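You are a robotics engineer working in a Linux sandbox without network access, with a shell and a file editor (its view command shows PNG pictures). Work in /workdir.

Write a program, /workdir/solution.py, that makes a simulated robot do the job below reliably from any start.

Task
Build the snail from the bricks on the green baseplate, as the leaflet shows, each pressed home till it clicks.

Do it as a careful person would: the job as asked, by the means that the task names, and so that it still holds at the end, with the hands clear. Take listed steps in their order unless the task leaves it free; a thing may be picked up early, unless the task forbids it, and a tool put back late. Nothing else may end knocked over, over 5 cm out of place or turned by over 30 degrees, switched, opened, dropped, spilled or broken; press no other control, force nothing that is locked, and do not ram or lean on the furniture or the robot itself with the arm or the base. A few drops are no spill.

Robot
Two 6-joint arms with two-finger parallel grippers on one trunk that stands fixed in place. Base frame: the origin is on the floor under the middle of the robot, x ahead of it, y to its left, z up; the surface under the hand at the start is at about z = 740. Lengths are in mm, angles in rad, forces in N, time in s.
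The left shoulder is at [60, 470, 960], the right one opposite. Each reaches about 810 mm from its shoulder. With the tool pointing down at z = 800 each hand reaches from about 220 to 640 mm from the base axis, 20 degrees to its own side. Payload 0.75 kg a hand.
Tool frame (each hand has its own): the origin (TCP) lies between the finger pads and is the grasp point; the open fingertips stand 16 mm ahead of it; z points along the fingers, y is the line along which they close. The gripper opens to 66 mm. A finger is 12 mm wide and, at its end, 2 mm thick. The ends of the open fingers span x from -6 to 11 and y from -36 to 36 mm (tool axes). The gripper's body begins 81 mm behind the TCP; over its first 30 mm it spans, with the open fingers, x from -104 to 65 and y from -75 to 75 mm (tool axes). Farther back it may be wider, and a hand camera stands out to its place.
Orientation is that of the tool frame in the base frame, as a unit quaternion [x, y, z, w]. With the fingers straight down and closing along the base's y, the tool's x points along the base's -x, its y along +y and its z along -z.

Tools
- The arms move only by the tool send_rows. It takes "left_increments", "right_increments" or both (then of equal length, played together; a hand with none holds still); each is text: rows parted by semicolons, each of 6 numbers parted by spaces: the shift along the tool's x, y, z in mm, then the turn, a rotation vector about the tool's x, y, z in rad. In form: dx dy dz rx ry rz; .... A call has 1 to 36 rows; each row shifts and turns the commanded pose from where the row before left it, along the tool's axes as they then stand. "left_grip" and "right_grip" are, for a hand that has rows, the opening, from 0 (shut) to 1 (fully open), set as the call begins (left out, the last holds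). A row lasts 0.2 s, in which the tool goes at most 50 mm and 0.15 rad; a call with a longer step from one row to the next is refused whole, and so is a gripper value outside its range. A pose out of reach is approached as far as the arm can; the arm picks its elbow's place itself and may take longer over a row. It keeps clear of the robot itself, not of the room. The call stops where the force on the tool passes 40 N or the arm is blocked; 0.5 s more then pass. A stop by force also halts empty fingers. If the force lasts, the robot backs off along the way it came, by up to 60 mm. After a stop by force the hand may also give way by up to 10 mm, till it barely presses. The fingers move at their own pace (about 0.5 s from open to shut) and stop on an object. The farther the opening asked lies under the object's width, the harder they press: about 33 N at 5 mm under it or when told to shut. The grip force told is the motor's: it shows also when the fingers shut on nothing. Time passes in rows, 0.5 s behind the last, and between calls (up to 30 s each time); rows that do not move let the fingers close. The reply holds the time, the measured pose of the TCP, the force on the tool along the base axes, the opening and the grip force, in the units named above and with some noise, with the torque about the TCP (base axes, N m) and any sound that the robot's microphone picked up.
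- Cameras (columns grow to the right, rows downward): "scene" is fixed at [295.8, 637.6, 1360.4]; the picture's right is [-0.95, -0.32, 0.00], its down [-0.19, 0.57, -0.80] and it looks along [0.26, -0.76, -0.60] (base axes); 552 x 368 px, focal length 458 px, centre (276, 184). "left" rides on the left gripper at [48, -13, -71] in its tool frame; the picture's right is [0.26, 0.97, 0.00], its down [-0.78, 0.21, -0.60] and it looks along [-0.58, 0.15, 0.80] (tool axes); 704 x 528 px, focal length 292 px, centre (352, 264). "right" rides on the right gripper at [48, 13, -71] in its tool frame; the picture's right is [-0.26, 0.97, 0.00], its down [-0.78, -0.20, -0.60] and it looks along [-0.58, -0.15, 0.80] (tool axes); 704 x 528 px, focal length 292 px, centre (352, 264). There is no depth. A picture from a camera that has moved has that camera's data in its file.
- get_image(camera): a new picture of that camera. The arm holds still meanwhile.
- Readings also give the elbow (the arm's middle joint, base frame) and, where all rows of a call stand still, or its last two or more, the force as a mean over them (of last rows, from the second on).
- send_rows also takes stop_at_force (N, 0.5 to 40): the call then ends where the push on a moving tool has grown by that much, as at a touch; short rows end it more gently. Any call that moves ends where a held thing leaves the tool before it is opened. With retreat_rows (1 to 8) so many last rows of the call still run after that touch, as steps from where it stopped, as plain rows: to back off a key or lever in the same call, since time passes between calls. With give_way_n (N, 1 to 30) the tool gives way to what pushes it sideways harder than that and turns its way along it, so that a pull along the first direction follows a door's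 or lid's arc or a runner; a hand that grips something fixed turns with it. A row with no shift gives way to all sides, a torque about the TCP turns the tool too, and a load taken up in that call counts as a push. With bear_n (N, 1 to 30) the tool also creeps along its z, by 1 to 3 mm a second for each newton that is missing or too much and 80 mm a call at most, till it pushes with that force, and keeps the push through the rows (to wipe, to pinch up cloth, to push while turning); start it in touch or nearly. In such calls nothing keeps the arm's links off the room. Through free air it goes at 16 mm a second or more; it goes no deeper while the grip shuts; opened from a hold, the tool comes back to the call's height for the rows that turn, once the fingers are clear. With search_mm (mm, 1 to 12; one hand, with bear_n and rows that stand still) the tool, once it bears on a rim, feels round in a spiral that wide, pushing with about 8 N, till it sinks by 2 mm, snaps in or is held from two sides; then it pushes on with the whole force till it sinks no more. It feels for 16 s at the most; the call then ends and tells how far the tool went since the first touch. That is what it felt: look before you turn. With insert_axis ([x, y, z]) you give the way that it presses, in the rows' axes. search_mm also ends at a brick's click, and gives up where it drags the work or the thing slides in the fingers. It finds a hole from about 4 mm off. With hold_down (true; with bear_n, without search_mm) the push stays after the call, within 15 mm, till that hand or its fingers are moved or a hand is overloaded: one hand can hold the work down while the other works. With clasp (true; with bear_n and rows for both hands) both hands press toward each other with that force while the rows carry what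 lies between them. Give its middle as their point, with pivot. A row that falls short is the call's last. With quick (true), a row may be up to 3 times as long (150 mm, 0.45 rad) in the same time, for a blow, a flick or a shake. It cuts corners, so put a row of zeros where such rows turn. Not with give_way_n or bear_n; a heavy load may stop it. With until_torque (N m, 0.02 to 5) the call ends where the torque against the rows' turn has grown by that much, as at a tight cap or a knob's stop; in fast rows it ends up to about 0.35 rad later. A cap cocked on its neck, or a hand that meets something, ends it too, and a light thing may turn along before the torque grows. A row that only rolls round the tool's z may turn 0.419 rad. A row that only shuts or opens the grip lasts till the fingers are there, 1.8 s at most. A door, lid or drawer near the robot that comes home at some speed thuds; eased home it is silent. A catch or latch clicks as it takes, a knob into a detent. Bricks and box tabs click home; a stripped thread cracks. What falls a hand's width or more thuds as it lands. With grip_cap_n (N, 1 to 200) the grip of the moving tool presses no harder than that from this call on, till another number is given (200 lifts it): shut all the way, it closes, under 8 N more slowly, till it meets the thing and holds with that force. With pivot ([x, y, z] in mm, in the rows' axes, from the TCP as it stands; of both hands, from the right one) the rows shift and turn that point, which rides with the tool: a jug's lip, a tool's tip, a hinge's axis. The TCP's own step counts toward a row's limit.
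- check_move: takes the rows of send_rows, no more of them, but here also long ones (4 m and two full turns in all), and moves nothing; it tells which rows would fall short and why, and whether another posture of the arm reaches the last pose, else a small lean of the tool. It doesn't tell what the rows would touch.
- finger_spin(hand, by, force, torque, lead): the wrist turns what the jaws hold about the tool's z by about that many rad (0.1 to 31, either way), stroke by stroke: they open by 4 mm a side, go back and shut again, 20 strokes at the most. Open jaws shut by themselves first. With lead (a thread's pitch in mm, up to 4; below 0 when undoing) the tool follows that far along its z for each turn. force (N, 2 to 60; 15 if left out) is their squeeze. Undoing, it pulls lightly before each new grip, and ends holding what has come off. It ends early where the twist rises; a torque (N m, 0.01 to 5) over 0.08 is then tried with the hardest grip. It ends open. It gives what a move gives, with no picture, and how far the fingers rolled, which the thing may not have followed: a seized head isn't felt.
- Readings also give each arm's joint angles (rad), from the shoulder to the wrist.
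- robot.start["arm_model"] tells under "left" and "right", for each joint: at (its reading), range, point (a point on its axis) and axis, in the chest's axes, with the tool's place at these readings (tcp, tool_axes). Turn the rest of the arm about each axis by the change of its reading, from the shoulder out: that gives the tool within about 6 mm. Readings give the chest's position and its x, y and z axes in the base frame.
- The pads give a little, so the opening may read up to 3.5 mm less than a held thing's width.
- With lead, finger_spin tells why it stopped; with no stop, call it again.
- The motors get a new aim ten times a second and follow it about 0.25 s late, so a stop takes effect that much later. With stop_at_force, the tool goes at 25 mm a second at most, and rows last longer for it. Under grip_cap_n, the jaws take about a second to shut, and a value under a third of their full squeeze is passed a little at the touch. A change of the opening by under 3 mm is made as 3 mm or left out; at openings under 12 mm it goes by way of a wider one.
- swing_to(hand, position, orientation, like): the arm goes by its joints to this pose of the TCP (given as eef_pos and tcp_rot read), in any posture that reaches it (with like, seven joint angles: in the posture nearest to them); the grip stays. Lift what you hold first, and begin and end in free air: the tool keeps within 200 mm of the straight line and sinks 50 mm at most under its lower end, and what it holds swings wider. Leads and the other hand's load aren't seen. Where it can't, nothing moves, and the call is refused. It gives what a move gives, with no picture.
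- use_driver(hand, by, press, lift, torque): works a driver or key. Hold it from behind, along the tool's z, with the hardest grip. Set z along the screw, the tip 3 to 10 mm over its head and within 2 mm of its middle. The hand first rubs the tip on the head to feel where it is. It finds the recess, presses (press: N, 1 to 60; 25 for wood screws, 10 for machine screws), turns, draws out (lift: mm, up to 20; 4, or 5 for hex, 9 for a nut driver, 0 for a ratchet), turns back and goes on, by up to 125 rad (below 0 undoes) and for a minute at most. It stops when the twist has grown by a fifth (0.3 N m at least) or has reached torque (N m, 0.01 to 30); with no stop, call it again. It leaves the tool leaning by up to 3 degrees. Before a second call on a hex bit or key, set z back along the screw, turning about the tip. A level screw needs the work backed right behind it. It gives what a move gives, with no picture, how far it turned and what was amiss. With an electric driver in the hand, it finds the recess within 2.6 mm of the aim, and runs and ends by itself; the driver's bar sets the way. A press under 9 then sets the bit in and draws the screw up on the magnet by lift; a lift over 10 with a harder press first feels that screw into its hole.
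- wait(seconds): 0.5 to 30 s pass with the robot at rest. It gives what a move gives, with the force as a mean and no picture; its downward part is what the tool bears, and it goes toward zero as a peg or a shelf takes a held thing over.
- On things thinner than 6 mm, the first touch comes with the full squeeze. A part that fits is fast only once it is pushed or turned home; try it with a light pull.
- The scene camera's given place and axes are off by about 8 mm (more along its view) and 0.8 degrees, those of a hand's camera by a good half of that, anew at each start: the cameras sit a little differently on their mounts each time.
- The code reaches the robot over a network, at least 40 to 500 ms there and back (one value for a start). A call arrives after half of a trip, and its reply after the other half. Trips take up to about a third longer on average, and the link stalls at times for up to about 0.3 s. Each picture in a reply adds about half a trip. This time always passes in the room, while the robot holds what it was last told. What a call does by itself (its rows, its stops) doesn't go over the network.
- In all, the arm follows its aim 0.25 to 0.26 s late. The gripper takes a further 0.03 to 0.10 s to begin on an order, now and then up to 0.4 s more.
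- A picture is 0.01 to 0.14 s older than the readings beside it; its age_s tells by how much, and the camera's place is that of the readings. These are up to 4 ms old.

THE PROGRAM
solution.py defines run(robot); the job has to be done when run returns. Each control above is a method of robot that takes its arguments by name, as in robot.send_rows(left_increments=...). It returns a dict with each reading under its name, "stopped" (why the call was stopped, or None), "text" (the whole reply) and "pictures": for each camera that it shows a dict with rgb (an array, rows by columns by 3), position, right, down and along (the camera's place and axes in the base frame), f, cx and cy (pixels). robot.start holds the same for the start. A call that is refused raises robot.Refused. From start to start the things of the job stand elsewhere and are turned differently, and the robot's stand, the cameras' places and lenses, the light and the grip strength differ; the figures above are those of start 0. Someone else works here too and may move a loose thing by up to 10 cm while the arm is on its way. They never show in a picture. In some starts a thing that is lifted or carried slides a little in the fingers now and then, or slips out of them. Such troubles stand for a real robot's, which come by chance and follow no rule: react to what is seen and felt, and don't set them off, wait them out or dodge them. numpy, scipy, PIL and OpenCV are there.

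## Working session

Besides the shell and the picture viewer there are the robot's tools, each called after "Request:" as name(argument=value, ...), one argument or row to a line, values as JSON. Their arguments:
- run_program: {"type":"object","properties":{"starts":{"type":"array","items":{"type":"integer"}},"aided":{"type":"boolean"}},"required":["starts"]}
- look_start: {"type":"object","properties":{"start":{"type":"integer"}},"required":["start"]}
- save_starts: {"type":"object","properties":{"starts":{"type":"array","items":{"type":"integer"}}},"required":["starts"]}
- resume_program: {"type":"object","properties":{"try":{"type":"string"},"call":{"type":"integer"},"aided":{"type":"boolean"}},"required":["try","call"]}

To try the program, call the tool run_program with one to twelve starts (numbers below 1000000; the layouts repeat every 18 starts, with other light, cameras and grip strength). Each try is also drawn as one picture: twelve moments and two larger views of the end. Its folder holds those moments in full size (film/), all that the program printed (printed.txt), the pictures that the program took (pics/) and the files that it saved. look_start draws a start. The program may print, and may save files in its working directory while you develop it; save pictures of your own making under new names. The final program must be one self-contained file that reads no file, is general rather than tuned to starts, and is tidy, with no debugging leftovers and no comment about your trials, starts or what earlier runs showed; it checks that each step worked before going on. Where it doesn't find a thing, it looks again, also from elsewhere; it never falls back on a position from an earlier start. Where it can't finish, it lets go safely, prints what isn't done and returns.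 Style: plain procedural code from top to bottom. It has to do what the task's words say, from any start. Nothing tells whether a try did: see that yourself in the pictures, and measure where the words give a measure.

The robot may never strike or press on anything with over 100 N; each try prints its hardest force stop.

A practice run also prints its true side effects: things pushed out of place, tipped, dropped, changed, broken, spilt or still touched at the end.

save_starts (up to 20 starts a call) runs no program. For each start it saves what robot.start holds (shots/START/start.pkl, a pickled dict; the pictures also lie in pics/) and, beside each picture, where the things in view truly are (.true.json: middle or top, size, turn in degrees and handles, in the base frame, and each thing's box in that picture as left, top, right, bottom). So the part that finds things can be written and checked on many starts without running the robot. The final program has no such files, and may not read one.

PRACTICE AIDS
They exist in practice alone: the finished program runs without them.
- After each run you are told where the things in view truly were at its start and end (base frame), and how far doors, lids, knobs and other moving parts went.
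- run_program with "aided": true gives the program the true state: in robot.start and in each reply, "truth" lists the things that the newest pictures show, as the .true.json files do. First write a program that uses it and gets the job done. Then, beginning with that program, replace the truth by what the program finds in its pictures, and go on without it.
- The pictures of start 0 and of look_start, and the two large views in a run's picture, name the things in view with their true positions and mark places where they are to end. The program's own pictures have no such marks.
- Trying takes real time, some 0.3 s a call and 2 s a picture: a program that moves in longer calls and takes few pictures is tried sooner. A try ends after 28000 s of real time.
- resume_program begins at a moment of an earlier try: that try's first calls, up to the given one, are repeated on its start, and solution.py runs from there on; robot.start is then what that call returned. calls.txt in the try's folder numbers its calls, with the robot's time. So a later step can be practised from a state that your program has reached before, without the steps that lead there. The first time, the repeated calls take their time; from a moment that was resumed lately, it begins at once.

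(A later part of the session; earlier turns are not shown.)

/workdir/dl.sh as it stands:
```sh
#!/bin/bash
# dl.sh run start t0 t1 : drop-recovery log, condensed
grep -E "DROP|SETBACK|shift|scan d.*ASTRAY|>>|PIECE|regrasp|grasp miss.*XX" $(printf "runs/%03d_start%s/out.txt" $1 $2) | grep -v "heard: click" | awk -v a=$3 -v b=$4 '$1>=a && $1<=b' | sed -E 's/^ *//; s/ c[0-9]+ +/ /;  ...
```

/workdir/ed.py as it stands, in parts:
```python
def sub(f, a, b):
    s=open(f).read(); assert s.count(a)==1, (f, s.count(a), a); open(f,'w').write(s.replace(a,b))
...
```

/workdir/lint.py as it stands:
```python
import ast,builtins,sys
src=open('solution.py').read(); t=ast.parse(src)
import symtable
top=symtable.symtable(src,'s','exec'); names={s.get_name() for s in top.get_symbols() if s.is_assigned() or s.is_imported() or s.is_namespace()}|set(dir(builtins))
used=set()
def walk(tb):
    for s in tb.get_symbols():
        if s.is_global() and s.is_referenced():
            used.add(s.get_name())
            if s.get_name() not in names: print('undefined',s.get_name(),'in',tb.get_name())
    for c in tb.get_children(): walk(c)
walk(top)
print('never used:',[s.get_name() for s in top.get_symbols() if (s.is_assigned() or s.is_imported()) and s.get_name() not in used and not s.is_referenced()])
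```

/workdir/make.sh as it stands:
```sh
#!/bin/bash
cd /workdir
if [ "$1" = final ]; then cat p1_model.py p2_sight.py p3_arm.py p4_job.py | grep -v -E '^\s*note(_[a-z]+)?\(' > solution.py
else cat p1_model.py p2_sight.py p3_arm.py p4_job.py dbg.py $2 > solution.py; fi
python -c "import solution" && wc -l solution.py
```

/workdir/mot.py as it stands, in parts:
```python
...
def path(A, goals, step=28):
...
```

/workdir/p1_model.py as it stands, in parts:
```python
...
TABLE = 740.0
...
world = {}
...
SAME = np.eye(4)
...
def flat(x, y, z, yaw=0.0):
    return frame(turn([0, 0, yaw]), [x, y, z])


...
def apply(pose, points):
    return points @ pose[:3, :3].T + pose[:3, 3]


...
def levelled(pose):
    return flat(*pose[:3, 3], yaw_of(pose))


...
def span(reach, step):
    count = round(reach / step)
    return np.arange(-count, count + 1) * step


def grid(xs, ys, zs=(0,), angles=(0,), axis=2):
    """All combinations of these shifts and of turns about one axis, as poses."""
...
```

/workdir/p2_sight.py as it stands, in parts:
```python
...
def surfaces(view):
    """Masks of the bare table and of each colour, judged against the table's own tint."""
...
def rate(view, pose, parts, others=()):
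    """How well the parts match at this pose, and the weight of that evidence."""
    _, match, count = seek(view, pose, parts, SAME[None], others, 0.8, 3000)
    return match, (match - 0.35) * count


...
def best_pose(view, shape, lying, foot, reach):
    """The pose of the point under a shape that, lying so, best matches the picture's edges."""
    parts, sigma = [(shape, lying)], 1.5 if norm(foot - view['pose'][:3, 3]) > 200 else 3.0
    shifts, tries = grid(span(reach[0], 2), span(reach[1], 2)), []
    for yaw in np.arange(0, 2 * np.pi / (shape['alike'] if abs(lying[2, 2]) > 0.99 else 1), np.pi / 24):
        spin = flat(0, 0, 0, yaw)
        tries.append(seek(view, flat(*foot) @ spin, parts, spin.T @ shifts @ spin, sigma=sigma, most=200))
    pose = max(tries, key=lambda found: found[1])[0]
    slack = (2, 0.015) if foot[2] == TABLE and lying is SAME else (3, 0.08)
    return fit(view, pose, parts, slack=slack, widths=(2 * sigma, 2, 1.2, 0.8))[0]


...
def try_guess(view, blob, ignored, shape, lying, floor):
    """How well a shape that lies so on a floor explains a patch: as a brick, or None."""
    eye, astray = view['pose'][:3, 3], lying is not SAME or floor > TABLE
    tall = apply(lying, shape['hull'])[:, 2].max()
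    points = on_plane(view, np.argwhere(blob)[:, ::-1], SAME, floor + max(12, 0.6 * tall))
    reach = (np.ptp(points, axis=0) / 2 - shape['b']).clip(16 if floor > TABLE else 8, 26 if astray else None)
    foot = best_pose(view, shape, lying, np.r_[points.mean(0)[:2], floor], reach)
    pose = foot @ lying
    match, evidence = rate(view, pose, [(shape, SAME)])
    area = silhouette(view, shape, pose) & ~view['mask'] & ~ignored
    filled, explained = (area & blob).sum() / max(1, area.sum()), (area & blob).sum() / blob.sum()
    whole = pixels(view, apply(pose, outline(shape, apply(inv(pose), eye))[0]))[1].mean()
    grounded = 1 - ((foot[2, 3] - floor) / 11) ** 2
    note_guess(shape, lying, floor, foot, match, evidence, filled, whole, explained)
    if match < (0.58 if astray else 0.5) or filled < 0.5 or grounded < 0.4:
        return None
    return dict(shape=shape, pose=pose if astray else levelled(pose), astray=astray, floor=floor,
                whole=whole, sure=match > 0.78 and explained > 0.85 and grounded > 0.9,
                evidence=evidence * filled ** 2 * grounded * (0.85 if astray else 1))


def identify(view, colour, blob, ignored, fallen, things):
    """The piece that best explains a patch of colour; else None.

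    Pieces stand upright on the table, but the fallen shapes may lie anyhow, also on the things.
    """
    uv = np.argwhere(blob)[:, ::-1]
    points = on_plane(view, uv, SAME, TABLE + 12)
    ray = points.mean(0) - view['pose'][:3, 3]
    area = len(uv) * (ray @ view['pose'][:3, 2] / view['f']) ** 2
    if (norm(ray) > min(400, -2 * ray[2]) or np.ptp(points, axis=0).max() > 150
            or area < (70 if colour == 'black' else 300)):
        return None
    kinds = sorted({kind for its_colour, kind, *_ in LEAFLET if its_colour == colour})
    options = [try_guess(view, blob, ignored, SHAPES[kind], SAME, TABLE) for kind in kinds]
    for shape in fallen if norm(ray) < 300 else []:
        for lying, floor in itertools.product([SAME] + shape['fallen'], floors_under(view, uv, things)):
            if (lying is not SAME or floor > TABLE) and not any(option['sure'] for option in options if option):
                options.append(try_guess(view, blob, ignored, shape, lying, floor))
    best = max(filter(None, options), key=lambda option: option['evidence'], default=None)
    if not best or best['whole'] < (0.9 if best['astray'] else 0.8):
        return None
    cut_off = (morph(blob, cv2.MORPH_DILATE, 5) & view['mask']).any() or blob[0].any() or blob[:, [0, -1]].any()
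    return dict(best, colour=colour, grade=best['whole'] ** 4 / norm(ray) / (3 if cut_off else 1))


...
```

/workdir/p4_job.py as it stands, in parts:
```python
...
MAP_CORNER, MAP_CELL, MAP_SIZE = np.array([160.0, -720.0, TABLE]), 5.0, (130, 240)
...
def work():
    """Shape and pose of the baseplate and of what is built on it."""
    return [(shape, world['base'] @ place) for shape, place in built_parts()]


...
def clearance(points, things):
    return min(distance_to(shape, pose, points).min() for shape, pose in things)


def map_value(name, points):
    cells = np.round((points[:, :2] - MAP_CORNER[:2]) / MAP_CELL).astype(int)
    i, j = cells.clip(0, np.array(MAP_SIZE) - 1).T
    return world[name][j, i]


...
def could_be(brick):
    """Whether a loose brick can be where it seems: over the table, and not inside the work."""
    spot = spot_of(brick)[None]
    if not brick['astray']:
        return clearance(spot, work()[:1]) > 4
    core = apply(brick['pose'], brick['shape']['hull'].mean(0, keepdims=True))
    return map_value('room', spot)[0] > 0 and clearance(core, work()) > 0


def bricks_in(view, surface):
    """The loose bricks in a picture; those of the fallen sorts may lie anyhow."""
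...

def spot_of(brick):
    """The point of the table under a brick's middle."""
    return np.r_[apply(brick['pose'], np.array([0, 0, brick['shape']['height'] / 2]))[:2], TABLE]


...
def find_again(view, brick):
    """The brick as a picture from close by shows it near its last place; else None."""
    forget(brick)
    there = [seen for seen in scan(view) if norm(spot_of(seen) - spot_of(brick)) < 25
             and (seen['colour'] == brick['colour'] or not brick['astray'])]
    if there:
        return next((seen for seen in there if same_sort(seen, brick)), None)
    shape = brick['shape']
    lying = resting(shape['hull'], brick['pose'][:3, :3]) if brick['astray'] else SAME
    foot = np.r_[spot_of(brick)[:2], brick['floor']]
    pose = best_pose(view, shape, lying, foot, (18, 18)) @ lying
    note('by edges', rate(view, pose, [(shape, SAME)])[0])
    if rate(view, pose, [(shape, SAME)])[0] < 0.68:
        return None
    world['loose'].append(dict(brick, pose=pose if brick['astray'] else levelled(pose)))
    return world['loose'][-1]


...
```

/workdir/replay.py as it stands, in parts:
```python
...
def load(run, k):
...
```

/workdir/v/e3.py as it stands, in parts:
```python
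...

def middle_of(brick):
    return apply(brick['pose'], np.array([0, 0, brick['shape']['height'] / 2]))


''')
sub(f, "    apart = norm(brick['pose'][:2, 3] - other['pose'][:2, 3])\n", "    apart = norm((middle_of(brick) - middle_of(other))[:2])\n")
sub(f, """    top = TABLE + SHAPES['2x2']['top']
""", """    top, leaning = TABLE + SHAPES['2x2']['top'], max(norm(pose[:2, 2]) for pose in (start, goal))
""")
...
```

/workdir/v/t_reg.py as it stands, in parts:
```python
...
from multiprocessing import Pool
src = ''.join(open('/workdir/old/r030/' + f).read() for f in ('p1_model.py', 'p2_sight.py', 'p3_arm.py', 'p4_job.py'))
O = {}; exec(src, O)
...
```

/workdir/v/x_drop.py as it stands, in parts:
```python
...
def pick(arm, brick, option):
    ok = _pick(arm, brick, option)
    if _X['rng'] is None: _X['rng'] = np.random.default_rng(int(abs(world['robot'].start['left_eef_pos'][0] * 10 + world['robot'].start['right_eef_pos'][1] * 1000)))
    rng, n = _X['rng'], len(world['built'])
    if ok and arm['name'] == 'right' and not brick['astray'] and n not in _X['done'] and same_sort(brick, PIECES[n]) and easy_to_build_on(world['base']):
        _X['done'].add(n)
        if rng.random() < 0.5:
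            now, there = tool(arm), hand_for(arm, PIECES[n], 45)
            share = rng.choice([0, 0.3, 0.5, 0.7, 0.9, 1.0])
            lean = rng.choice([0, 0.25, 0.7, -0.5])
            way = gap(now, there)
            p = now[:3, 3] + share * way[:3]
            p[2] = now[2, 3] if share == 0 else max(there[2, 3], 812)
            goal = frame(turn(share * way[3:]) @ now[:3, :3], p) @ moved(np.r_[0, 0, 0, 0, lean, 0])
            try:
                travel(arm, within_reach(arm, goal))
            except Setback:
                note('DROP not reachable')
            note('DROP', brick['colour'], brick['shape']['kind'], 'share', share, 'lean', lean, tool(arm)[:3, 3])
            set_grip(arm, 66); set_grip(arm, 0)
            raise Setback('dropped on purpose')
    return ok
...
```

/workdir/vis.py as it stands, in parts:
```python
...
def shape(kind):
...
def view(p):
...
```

```bash
cd /workdir && ./make.sh dev && python v/t_fall.py 33 0:78 0:79 5:116 5:117 9:61 9:62 10:172 10:173 -v; cat ed.py
```

```text
2064 solution.py
0 78 1.6s yellow 2x2 [409. -93.] z757 up[-0.   1.   0.1] m0.77 ev28*
     plate [0. 0. 1.] 740.0 [ 390. -161.  741.] 0.84 127.43 1.00 1.00 0.95
     2x2 [0. 0. 1.] 740.0 [368. -39. 742.] 0.80 125.00 1.00 1.00 0.95
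     2x2 [0. 0. 1.] 740.0 [ 391. -158.  732.] 0.75 110.53 0.81 1.00 0.98
     slope [0. 0. 1.] 740.0 [368. -39. 742.] 0.71 72.42 1.00 1.00 0.93
     2x3 [0. 0. 1.] 740.0 [360. -37. 742.] 0.69 107.48 0.80 0.84 0.96
     slope [0. 0. 1.] 740.0 [ 391. -155.  737.] 0.63 55.75 0.79 1.00 0.97
     2x2 [0. 1. 0.] 740.0 [408. -97. 742.] 0.77 43.42 0.89 1.00 0.80
0 79 0.6s yellow 2x2 [408. -93.] z756 up[-0.  1. -0.] m0.88 ev72*
     2x2 [0. 0. 1.] 740.0 [368. -38. 740.] 0.84 103.66 0.97 0.79 0.99
     2x2 [0. 1. 0.] 740.0 [408. -91. 740.] 0.88 96.44 0.94 1.00 0.96
     slope [0. 0. 1.] 740.0 [368. -38. 740.] 0.78 70.78 0.99 0.95 0.89
     2x3 [0. 0. 1.] 740.0 [370. -30. 741.] 0.61 70.50 0.86 0.73 0.99
     slope [0. 0. 1.] 740.0 [407. -87. 744.] 0.33 -4.13 0.92 1.00 0.83
     plate [0. 0. 1.] 740.0 [409. -95. 740.] 0.26 -21.94 0.67 1.00 0.52
     2x2 [0. 0. 1.] 740.0 [408. -76. 739.] 0.22 -34.11 0.87 1.00 0.66
5 116 1.0s red 2x2 [ 433. -284.] z754 up[0.  1.  0.1] m0.76 ev34*
     2x3 [0. 0. 1.] 740.0 [ 399. -415.  740.] 0.85 186.31 1.00 1.00 0.91
     2x2 [0. 0. 1.] 740.0 [ 407. -413.  740.] 0.78 116.31 1.00 1.00 0.65
     plate [0. 0. 1.] 740.0 [ 317. -308.  740.] 0.87 105.58 0.99 0.78 0.99
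     2x2 [0. 0. 1.] 740.0 [ 370. -353.  740.] 0.83 132.20 0.84 1.00 0.82
     2x4 [0. 0. 1.] 740.0 [ 392. -417.  740.] 0.63 132.67 0.78 1.00 0.92
     plate [0. 0. 1.] 740.0 [ 404. -425.  742.] 0.61 64.28 1.00 1.00 0.41
     slope [0. 0. 1.] 740.0 [ 407. -413.  740.] 0.64 56.77 0.99 1.00 0.62
5 117 0.5s red 2x2 [ 433. -284.] z756 up[-0.  1.  0.] m0.81 ev35*
     2x2 [0. 1. 0.] 740.0 [ 435. -283.  740.] 0.81 45.27 0.95 1.00 0.90
     plate [0. 0. 1.] 740.0 [ 405. -409.  740.] 0.43 11.11 0.88 0.61 0.75
     slope [0. 0. 1.] 740.0 [ 402. -398.  740.] 0.55 17.22 0.67 0.49 0.74
     2x3 [0. 0. 1.] 740.0 [ 404. -404.  741.] 0.44 14.85 0.68 0.42 0.79
     2x2 [0. 0. 1.] 740.0 [ 402. -398.  740.] 0.40 7.10 0.66 0.53 0.75
     slope [0. 0. 1.] 740.0 [ 431. -284.  742.] 0.34 -1.43 0.80 1.00 0.75
     2x4 [0. 0. 1.] 740.0 [ 402. -398.  740.] 0.30 -9.98 0.52 0.45 0.79
9 61 4.5s yellow 2x4 [ 481. -500.] z774 up[ 1. -0. -0.] m0.84 ev48*
     2x3 [0. 0. 1.] 740.0 [ 505. -415.  743.] 0.87 128.93 1.00 0.66 0.99
     2x2 [0. 0. 1.] 740.0 [ 497. -416.  743.] 0.85 122.62 1.00 0.89 0.94
     slope [0. 0. 1.] 740.0 [ 497. -416.  742.] 0.73 72.62 1.00 0.94 0.93
     2x4 [1. 0. 0.] 740.0 [ 483. -500.  742.] 0.84 63.29 0.97 1.00 0.93
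     2x4 [-0.3  0.  -0.9] 740.0 [ 601. -599.  738.] 0.52 28.77 0.98 1.00 0.53
     2x4 [-0.   0.3 -0.9] 740.0 [ 615. -618.  739.] 0.46 17.68 0.97 0.88 0.53
     2x4 [-0.3  0.   0.9] 740.0 [ 603. -600.  739.] 0.40 10.15 0.96 1.00 0.43
9 62 7.8s yellow 2x4 [ 481. -500.] z773 up[ 1.  -0.   0.1] m0.81 ev47*
     2x3 [0. 0. 1.] 740.0 [ 428. -405.  743.] 0.88 198.60 1.00 1.00 0.98
     2x2 [0. 0. 1.] 740.0 [ 430. -413.  743.] 0.82 128.69 1.00 1.00 0.68
     plate [0. 0. 1.] 740.0 [ 468. -347.  742.] 0.89 86.87 0.98 0.67 0.97
     slope [0. 0. 1.] 740.0 [ 429. -413.  742.] 0.67 63.46 1.00 1.00 0.66
     2x4 [1. 0. 0.] 740.0 [ 476. -500.  742.] 0.81 61.88 0.97 1.00 0.85
     2x2 [0. 0. 1.] 740.0 [ 469. -353.  735.] 0.79 70.09 0.82 0.64 1.00
     slope [0. 0. 1.] 740.0 [ 470. -355.  738.] 0.64 37.19 0.82 0.70 0.99
10 172 0.7s blue plate [ 470. -402.] z755 up[0. 1. 0.] m0.78 ev33*
     plate [0. 1. 0.] 740.0 [ 467. -403.  739.] 0.78 47.30 0.91 1.00 0.99
     round [0. 0. 1.] 740.0 [ 562. -306.  741.] 0.54 5.64 0.88 0.28 0.41
     round [0. 0. 1.] 740.0 [ 473. -393.  740.] 0.24 -11.09 0.48 1.00 0.50
     slope [0. 0. 1.] 740.0 [ 475. -401.  738.] 0.26 -17.06 0.43 1.00 0.93
     round [0. 0. 1.] 740.0 [ 597. -510.  742.] 0.22 -5.19 0.98 0.37 0.41
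     2x2 [0. 0. 1.] 740.0 [ 467. -405.  740.] 0.16 -48.36 0.42 1.00 0.99
     slope [0. 0. 1.] 740.0 [ 375. -574.  741.] 0.16 -39.17 0.48 1.00 0.38
10 173 1.5s blue plate [ 469. -403.] z756 up[-0.  1.  0.] m0.73 ev26*
     plate [0. 1. 0.] 740.0 [ 471. -403.  740.] 0.73 40.98 0.87 1.00 0.86
     2x4 [0. 0. 1.] 740.0 [ 513. -602.  741.] 0.46 8.58 0.94 0.16 1.00
     2x3 [0. 0. 1.] 740.0 [ 512. -602.  741.] 0.35 0.40 0.94 0.23 0.98
     slope [0. 0. 1.] 740.0 [ 585. -329.  740.] 0.21 -26.46 0.02 0.94 0.02
     plate [0. 0. 1.] 740.0 [ 588. -331.  741.] 0.09 -65.29 0.03 0.98 0.02
     2x3 [0. 0. 1.] 740.0 [ 696. -331.  745.] 0.14 -75.74 0.05 1.00 0.04
     round [0. 0. 1.] 740.0 [ 611. -309.  741.] 0.10 -24.45 0.10 1.00 0.13
def sub(f, a, b):
    s=open(f).read(); assert s.count(a)==1, (f, s.count(a), a); open(f,'w').write(s.replace(a,b))
def between(f, a, b, new):
    s=open(f).read(); assert s.count(a)==1, (a, s.count(a)); i=s.index(a); j=s.index(b, i+1) if b else len(s); open(f,'w').write(s[:i]+new+s[j:])
```

View /workdir/v/a.jpg

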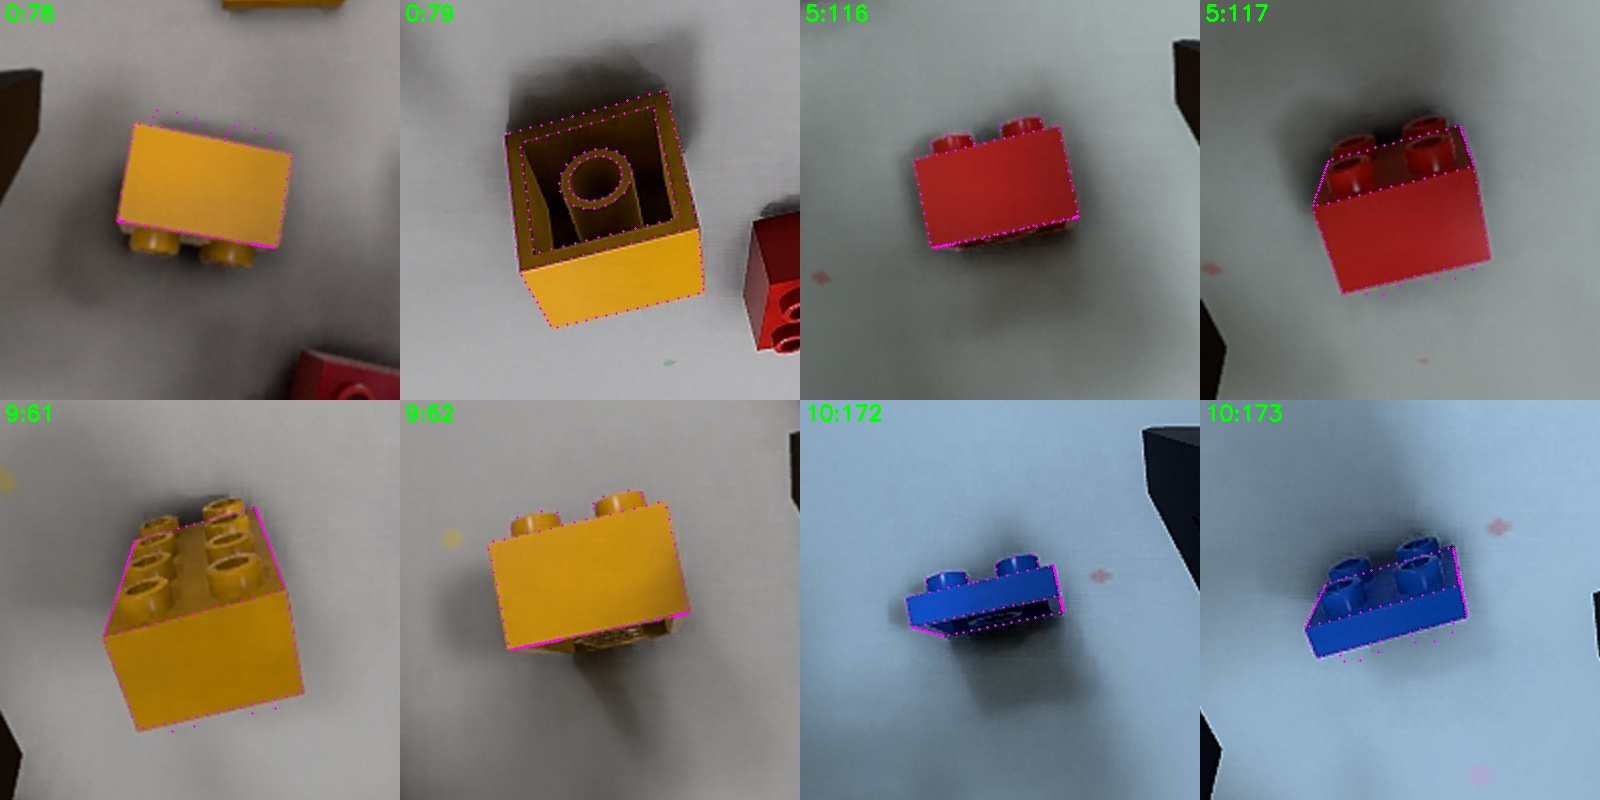

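```bash
cd /workdir && cat > v/e12.py <<'EOF'
import sys; sys.path.insert(0, '/workdir')
from ed import *
f = 'p2_sight.py'
sub(f, '''    """The pose of the point under a shape that, lying so, best matches the picture's edges."""
    parts, sigma = [(shape, lying)], 1.5 if norm(foot - view['pose'][:3, 3]) > 200 else 3.0
    shifts, tries = grid(span(reach[0], 2), span(reach[1], 2)), []
    for yaw in np.arange(0, 2 * np.pi / (shape['alike'] if abs(lying[2, 2]) > 0.99 else 1), np.pi / 24):
''', '''    """The pose of the point under a shape that, lying so, best matches the picture's edges.

    A shape that is not level is turned by a quarter turn at most.
    """
    parts, sigma = [(shape, lying)], 1.5 if norm(foot - view['pose'][:3, 3]) > 200 else 3.0
    shifts, tries = grid(span(reach[0], 2), span(reach[1], 2)), []
    half = np.pi / (shape['alike'] if abs(lying[2, 2]) > 0.99 else 2)
    for yaw in np.arange(-half, half, np.pi / 24):
''')
sub(f, '''                options.append(try_guess(view, blob, ignored, shape, lying, floor))
''', '''                ways = [lying] if abs(lying[2, 2]) > 0.99 else [lying, flat(0, 0, 0, np.pi) @ lying]
                options += [try_guess(view, blob, ignored, shape, way, floor) for way in ways]
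''')
sub(f, '''(0.85 if astray else 1))''', '''(0.9 * explained if astray else 1))''')
EOF
python v/e12.py && ./make.sh dev && python v/t_fall.py 33 0:78 0:79 5:116 5:117 9:61 9:62 10:172 10:173 -v | grep -v "\[0. 0. 1.\]"
```

```text
2069 solution.py
0 78 1.7s yellow 2x2 [410. -92.] z758 up[ 0.  1. -0.] m0.74 ev34*
     2x2 [0. 1. 0.] 740.0 [410. -91. 742.] 0.74 43.13 0.99 1.00 0.93
0 79 0.6s yellow 2x2 [408. -93.] z756 up[-0.  1. -0.] m0.88 ev73*
     2x2 [0. 1. 0.] 740.0 [408. -91. 740.] 0.88 96.44 0.94 1.00 0.96
     2x2 [0. 1. 0.] 740.0 [407. -95. 740.] 0.43 19.30 0.93 1.00 0.98
5 116 1.1s red 2x2 [ 433. -284.] z754 up[0.  1.  0.1] m0.76 ev33*
5 117 0.5s red 2x2 [ 433. -284.] z756 up[-0.  1. -0.] m0.74 ev40*
     2x2 [0. 1. 0.] 740.0 [ 431. -285.  741.] 0.74 47.81 0.98 1.00 0.96
     2x2 [0. 1. 0.] 740.0 [ 435. -283.  740.] 0.81 45.27 0.95 1.00 0.90
9 61 4.9s yellow 2x4 [ 481. -500.] z774 up[1. 0. 0.] m0.73 ev60*
     2x4 [1. 0. 0.] 740.0 [ 479. -500.  742.] 0.73 73.56 0.99 1.00 0.97
     2x4 [1. 0. 0.] 740.0 [ 483. -500.  742.] 0.84 63.29 0.97 1.00 0.93
     2x4 [-0.3  0.  -0.9] 740.0 [ 601. -599.  738.] 0.52 28.77 0.98 1.00 0.53
     2x4 [-0.   0.3 -0.9] 740.0 [ 615. -618.  739.] 0.46 17.68 0.97 0.88 0.53
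9 62 8.9s yellow 2x4 [ 481. -500.] z773 up[ 1.  -0.   0.1] m0.81 ev42*
     2x4 [1. 0. 0.] 740.0 [ 476. -500.  742.] 0.81 61.88 0.97 1.00 0.85
10 172 0.7s blue plate [ 470. -402.] z755 up[0. 1. 0.] m0.78 ev35*
     plate [0. 1. 0.] 740.0 [ 467. -403.  739.] 0.78 47.30 0.91 1.00 0.99
     plate [0. 1. 0.] 740.0 [ 469. -402.  741.] 0.55 22.51 0.89 1.00 0.91
10 173 1.6s blue plate [ 468. -403.] z756 up[ 0.  1. -0.] m0.76 ev43*
     plate [0. 1. 0.] 740.0 [ 466. -403.  740.] 0.76 52.03 0.96 1.00 0.98
     plate [0. 1. 0.] 740.0 [ 471. -403.  740.] 0.73 40.98 0.87 1.00 0.86
```

View /workdir/v/a.jpg

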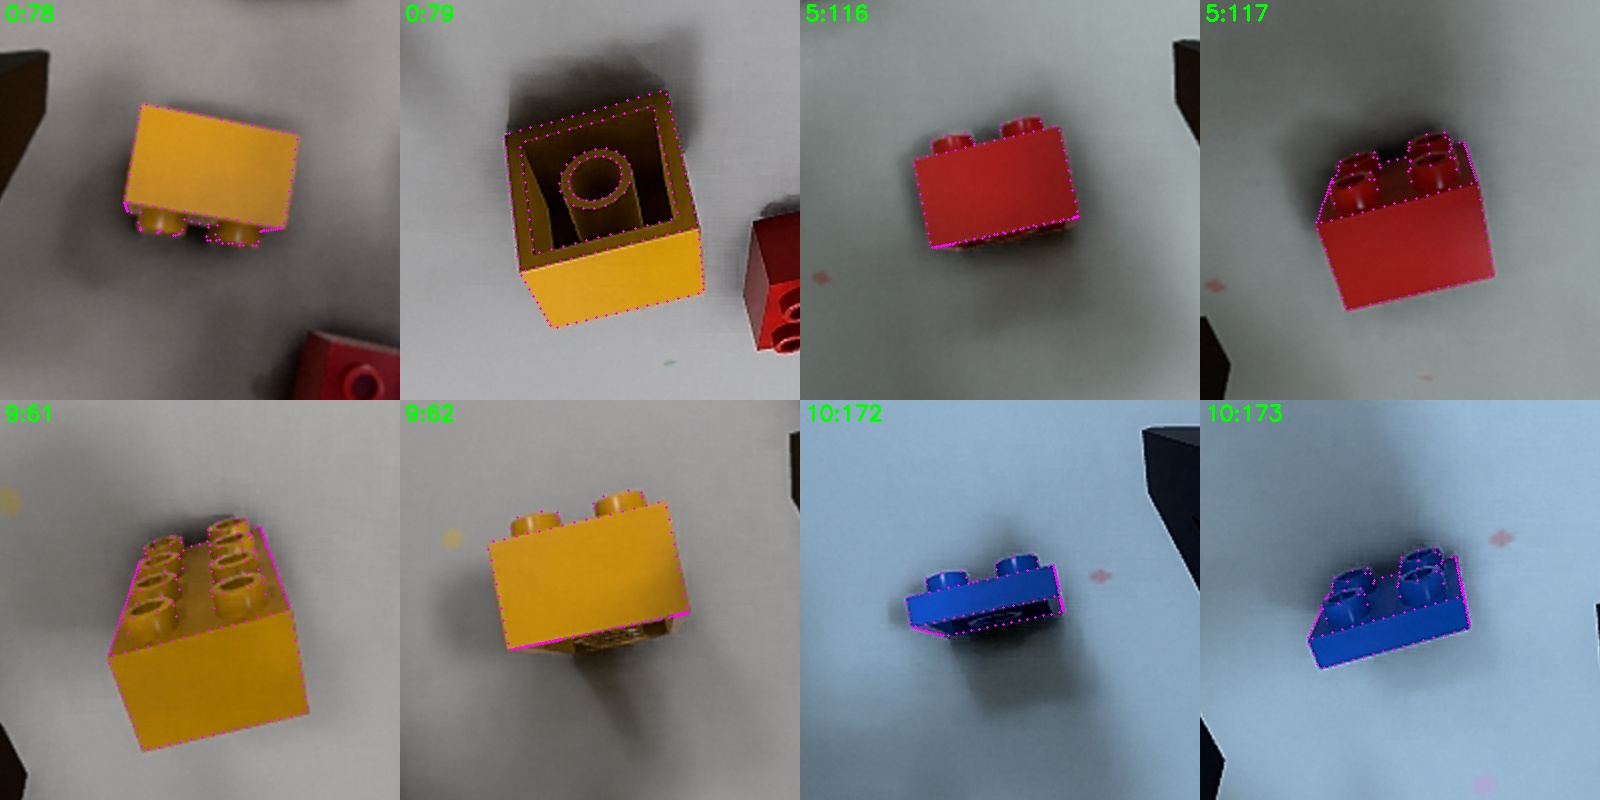

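```bash
cd /workdir && cat > v/t_ph.py <<'EOF'
import sys; sys.path.insert(0, '/workdir')
import numpy as np, cv2, replay, solution as S
for k in range(104, 114):
    arm, view = replay.load('runs/033_start5', k)
    S.world['room'] = np.full(S.MAP_SIZE[::-1], 50.)
    found = S.bricks_in(view, S.surfaces(view))
    print(k, view['t'], len(S.world['built']), np.round(S.world['base'][:3, 3]), [(p['colour'], p['shape']['kind']) for p in S.world['fallen']])
    for b in found + S.world['loose']:
        if b['astray']:
            core = S.apply(b['pose'], b['shape']['hull'].mean(0, keepdims=True))
            print('   ', 'found' if any(b is f for f in found) else 'loose', b['colour'], b['shape']['kind'], np.round(b['pose'][:3, 3]), np.round(b['pose'][2, :3], 2), b['floor'], 'core', np.round(S.apply(np.linalg.inv(S.world['base']), core)), S.clearance(core, S.work()), S.rate(view, b['pose'], [(b['shape'], S.SAME)])[0])
EOF
python v/t_ph.py; ./dl.sh 33 5 980 1080
```

```text
104 978.4 5 [ 470. -252.  741.] [('yellow', '2x2')]
    found yellow 2x2 [ 506. -223.  767.] [ 0.01 -0.01  1.  ] 771 core [[47.  0. 47.]] 16.945024260661334 0.859190046787262
105 983.6 6 [ 469. -253.  741.] []
106 1007.6 6 [ 469. -253.  741.] [('red', '2x2')]
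    found red 2x2 [ 370. -310.  766.] [-0.76  0.17 -0.63] 740.0 core [[-121.    3.   12.]] 25.099292162349116 0.872097909450531
107 1011.2 6 [ 469. -253.  741.] [('red', '2x2')]
    loose red 2x2 [ 370. -310.  766.] [-0.76  0.17 -0.63] 740.0 core [[-121.    3.   11.]] 25.054161959886954 0.0
108 1016.7 6 [ 469. -253.  741.] [('red', '2x2')]
    found red 2x2 [ 370. -310.  768.] [-0.76  0.2  -0.61] 740.0 core [[-120.    4.   14.]] 24.359401479978914 0.820854127407074
    found red 2x2 [ 466. -255.  770.] [-0.01 -0.01  1.  ] 770 core [[-4.  1. 49.]] 0.5265586343228321 0.6080422401428223
    loose red 2x2 [ 370. -310.  766.] [-0.76  0.17 -0.63] 740.0 core [[-120.    4.   12.]] 24.656468322973183 0.6827867031097412
109 1041.6 6 [ 469. -253.  741.] [('red', '2x2')]
    found red 2x2 [ 317. -259.  764.] [ 0.01 -0.01 -1.  ] 740.0 core [[-122.   91.    2.]] 50.2919555822272 0.8808045983314514
    loose red 2x2 [ 466. -255.  770.] [-0.01 -0.01  1.  ] 770 core [[-4.  1. 49.]] 0.5265586343229458 0.40965086221694946
    loose red 2x2 [ 321. -241.  768.] [-0.76  0.17 -0.63] 740.0 core [[-112.   87.   13.]] 42.46907048024769 0.07346704602241516
110 1046.7 6 [ 469. -253.  741.] [('red', '2x2')]
    loose red 2x2 [ 466. -255.  770.] [-0.01 -0.01  1.  ] 770 core [[-4.  1. 49.]] 0.5265586343229458 0.3678209185600281
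    loose red 2x2 [ 317. -259.  764.] [ 0.01  0.01 -1.  ] 740.0 core [[-122.   91.    2.]] 50.291955583143235 0.0
111 1074.5 6 [ 469. -253.  741.] [('red', '2x2')]
    found red 2x2 [ 435. -147.  766.] [0.03 0.11 0.99] 764 core [[ 38. 104.  46.]] 66.29755056656654 0.6839489936828613
    found red 2x2 [ 476. -113.  768.] [-0.38  0.05  0.92] 764 core [[ 86. 105.  47.]] 68.17094724506343 0.6677338480949402
    loose red 2x2 [ 317. -259.  764.] [ 0.01  0.01 -1.  ] 740.0 core [[-122.   91.    2.]] 50.291955583143235 0.0
112 1082.1 6 [ 469. -253.  741.] [('red', '2x2')]
    loose red 2x2 [ 317. -259.  764.] [ 0.01  0.01 -1.  ] 740.0 core [[-122.   91.    2.]] 50.291955583143235 0.0
    loose red 2x2 [ 435. -147.  766.] [ 0.11 -0.03  0.99] 764 core [[ 38. 104.  46.]] 66.29755056581199 0.7123165726661682
    loose red 2x2 [ 476. -113.  768.] [-0.38  0.05  0.92] 764 core [[ 86. 105.  47.]] 68.1709472450633 0.0
113 1086.2 6 [ 469. -253.  741.] [('red', '2x2')]
    loose red 2x2 [ 317. -259.  764.] [ 0.01  0.01 -1.  ] 740.0 core [[-122.   91.    2.]] 50.291955583143235 0.8502423167228699
    loose red 2x2 [ 435. -147.  766.] [ 0.11 -0.03  0.99] 764 core [[ 38. 104.  46.]] 66.29755056581199 0.4927767217159271
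    loose red 2x2 [ 476. -113.  768.] [-0.38  0.05  0.92] 764 core [[ 86. 105.  47.]] 68.1709472450633 0.27310365438461304
998 DROP red 2x2 share 1.00 lean 0.70 [418 -293 851]
1002 SETBACK dropped on purpose
1008 scan d66 k106 red 2x2 [370 -310 765] up [-0.8 0.2 -0.6] ev 89 ASTRAY
1011 shift right red 2x2 [370 -310 765] to [321 -241 767] up -0.63 -0.63
1017 scan d68 k108 red 2x2 [369 -310 768] up [-0.8 0.2 -0.6] ev 62 ASTRAY; red 2x2 [465 -255 769] up [-0.0 -0.0 1.0] ev 46 ASTRAY
1042 scan d69 k109 red 2x2 [317 -259 764] up [0.0 0.0 -1.0] ev 91 ASTRAY
1042 shift right red 2x2 [465 -255 769] to [420 -176 741] up 1.00 1.00
1062 >> ['stopped in row 4 (right hand): the force on the tool passed its limit at 40 N
1062 SETBACK the arm was stopped
1074 scan d71 k111 red 2x2 [435 -147 766] up [0.1 -0.0 1.0] ev 66 ASTRAY; red 2x2 [476 -112 768] up [-0.4 0.0 0.9] ev 64 ASTRAY
```

```bash
cd /workdir && cat > v/e13.py <<'EOF'
import sys; sys.path.insert(0, '/workdir')
from ed import *
f = 'p4_job.py'
sub(f, '''    core = apply(brick['pose'], brick['shape']['hull'].mean(0, keepdims=True))
    return map_value('room', spot)[0] > 0 and clearance(core, work()) > 0
''', '''    return map_value('room', spot)[0] > 0 and clearance(middle_of(brick)[None], work()) > 0
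''')
sub(f, '''def spot_of(brick):
    """The point of the table under a brick's middle."""
    return np.r_[apply(brick['pose'], np.array([0, 0, brick['shape']['height'] / 2]))[:2], TABLE]
''', '''def middle_of(brick):
    return apply(brick['pose'], np.array([0, 0, brick['shape']['height'] / 2]))


def spot_of(brick):
    """The point of the table under a brick's middle."""
    return np.r_[middle_of(brick)[:2], TABLE]
''')
sub(f, '''    if rate(view, pose, [(shape, SAME)])[0] < 0.68:
        return None
    world['loose'].append(dict(brick, pose=pose if brick['astray'] else levelled(pose)))
    return world['loose'][-1]
''', '''    seen = dict(brick, pose=pose if brick['astray'] else levelled(pose))
    if rate(view, pose, [(shape, SAME)])[0] < 0.68 or not could_be(seen):
        return None
    world['loose'].append(seen)
    return seen
''')
EOF
python v/e13.py && ./make.sh dev && python v/t_ph.py | grep -E "found|^1" | cut -c1-110; python lint.py; cat v/t_reg.py | head -40
```

```text
2073 solution.py
104 978.4 5 [ 470. -252.  741.] [('yellow', '2x2')]
    found yellow 2x2 [ 506. -223.  767.] [ 0.01 -0.01  1.  ] 771 core [[47.  0. 47.]] 16.945024260661334 0.859
105 983.6 6 [ 469. -253.  741.] []
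106 1007.6 6 [ 469. -253.  741.] [('red', '2x2')]
    found red 2x2 [ 370. -310.  766.] [-0.76  0.17 -0.63] 740.0 core [[-121.    3.   12.]] 25.099292162349116 
107 1011.2 6 [ 469. -253.  741.] [('red', '2x2')]
108 1016.7 6 [ 469. -253.  741.] [('red', '2x2')]
    found red 2x2 [ 370. -310.  768.] [-0.76  0.2  -0.61] 740.0 core [[-120.    4.   14.]] 24.359401479978914 
109 1041.6 6 [ 469. -253.  741.] [('red', '2x2')]
    found red 2x2 [ 317. -259.  764.] [ 0.01 -0.01 -1.  ] 740.0 core [[-122.   91.    2.]] 50.2919555822272 0.
110 1046.7 6 [ 469. -253.  741.] [('red', '2x2')]
111 1074.5 6 [ 469. -253.  741.] [('red', '2x2')]
    found red 2x2 [ 435. -147.  766.] [0.03 0.11 0.99] 764 core [[ 38. 104.  46.]] 66.29755056656654 0.6839489
    found red 2x2 [ 476. -113.  768.] [-0.38  0.05  0.92] 764 core [[ 86. 105.  47.]] 68.17094724506343 0.6677
112 1082.1 6 [ 469. -253.  741.] [('red', '2x2')]
113 1086.2 6 [ 469. -253.  741.] [('red', '2x2')]
never used: ['make_shape']
"""Old against new brick finder on run-030 views (no fallen sorts)."""
import sys, time, importlib.util; sys.path.insert(0, '/workdir')
import numpy as np, replay, solution as S
from multiprocessing import Pool
src = ''.join(open('/workdir/old/r030/' + f).read() for f in ('p1_model.py', 'p2_sight.py', 'p3_arm.py', 'p4_job.py'))
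O = {}; exec(src, O)
for n in ('note', 'note_map', 'note_loose'): O[n] = lambda *a: None
def job(a):
    run, k = a
    arm, view = replay.load(run, k)
    if S.world['base'] is None: return None
    known = list(S.world['loose'])
    new = S.bricks_in(view, S.surfaces(view))
    O['world'].clear(); O['world'].update(S.world, loose=[], built=O['PIECES'][:len(S.world['built'])])
    old = O['scan'](view)
    d = lambda b: '%s %s %s' % (b['colour'], b['shape']['kind'], np.round(b['pose'][:2, 3]))
    same = lambda a, b, r=3: a['colour'] == b['colour'] and a['shape']['kind'] == b['shape']['kind'] and np.linalg.norm((a['pose'] - b['pose'])[:2, 3]) < r
    tag = lambda b: d(b) + ('(known)' if any(same(b, o, 15) for o in known) else '')
    return run[-7:], k, len(old), len(new), ['-' + tag(b) for b in old if not any(same(b, o) for o in new)] + ['+' + tag(b) for b in new if not any(same(b, o) for o in old)]
if __name__ == '__main__':
    jobs = []
    for s in (36, 20, 21, 26, 29, 30, 33, 34, 22, 23):
        run = 'runs/030_start%d' % s
        L, _ = replay.states(run)
        ks = [k for k in range(16, len(L)) if L[k]['width'] > 60 and not L[k]['world'][L[k]['arm']]['held']]
        jobs += [(run, k) for k in ks[1::3]]
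    with Pool(2) as p: R = [r for r in p.map(job, jobs) if r]
    print(len(R), 'views; old', sum(r[2] for r in R), 'new', sum(r[3] for r in R))
    for r in R:
        if r[4]: print(r[0], r[1], *r[4], sep=' | ')
```

```bash
cd /workdir && python v/t_reg.py 2>&1 | cut -c1-200 | head -20; sed -i 's/lean = rng.choice(\[0, 0.25, 0.7, -0.5\])/lean = rng.choice([0, 0, 0.3, -0.3])/' v/x_drop.py && ./make.sh dev v/x_drop.py
```

```text
131 views; old 279 new 278
start23 | 94 | -yellow 2x2 [ 406. -413.]
2106 solution.py
```

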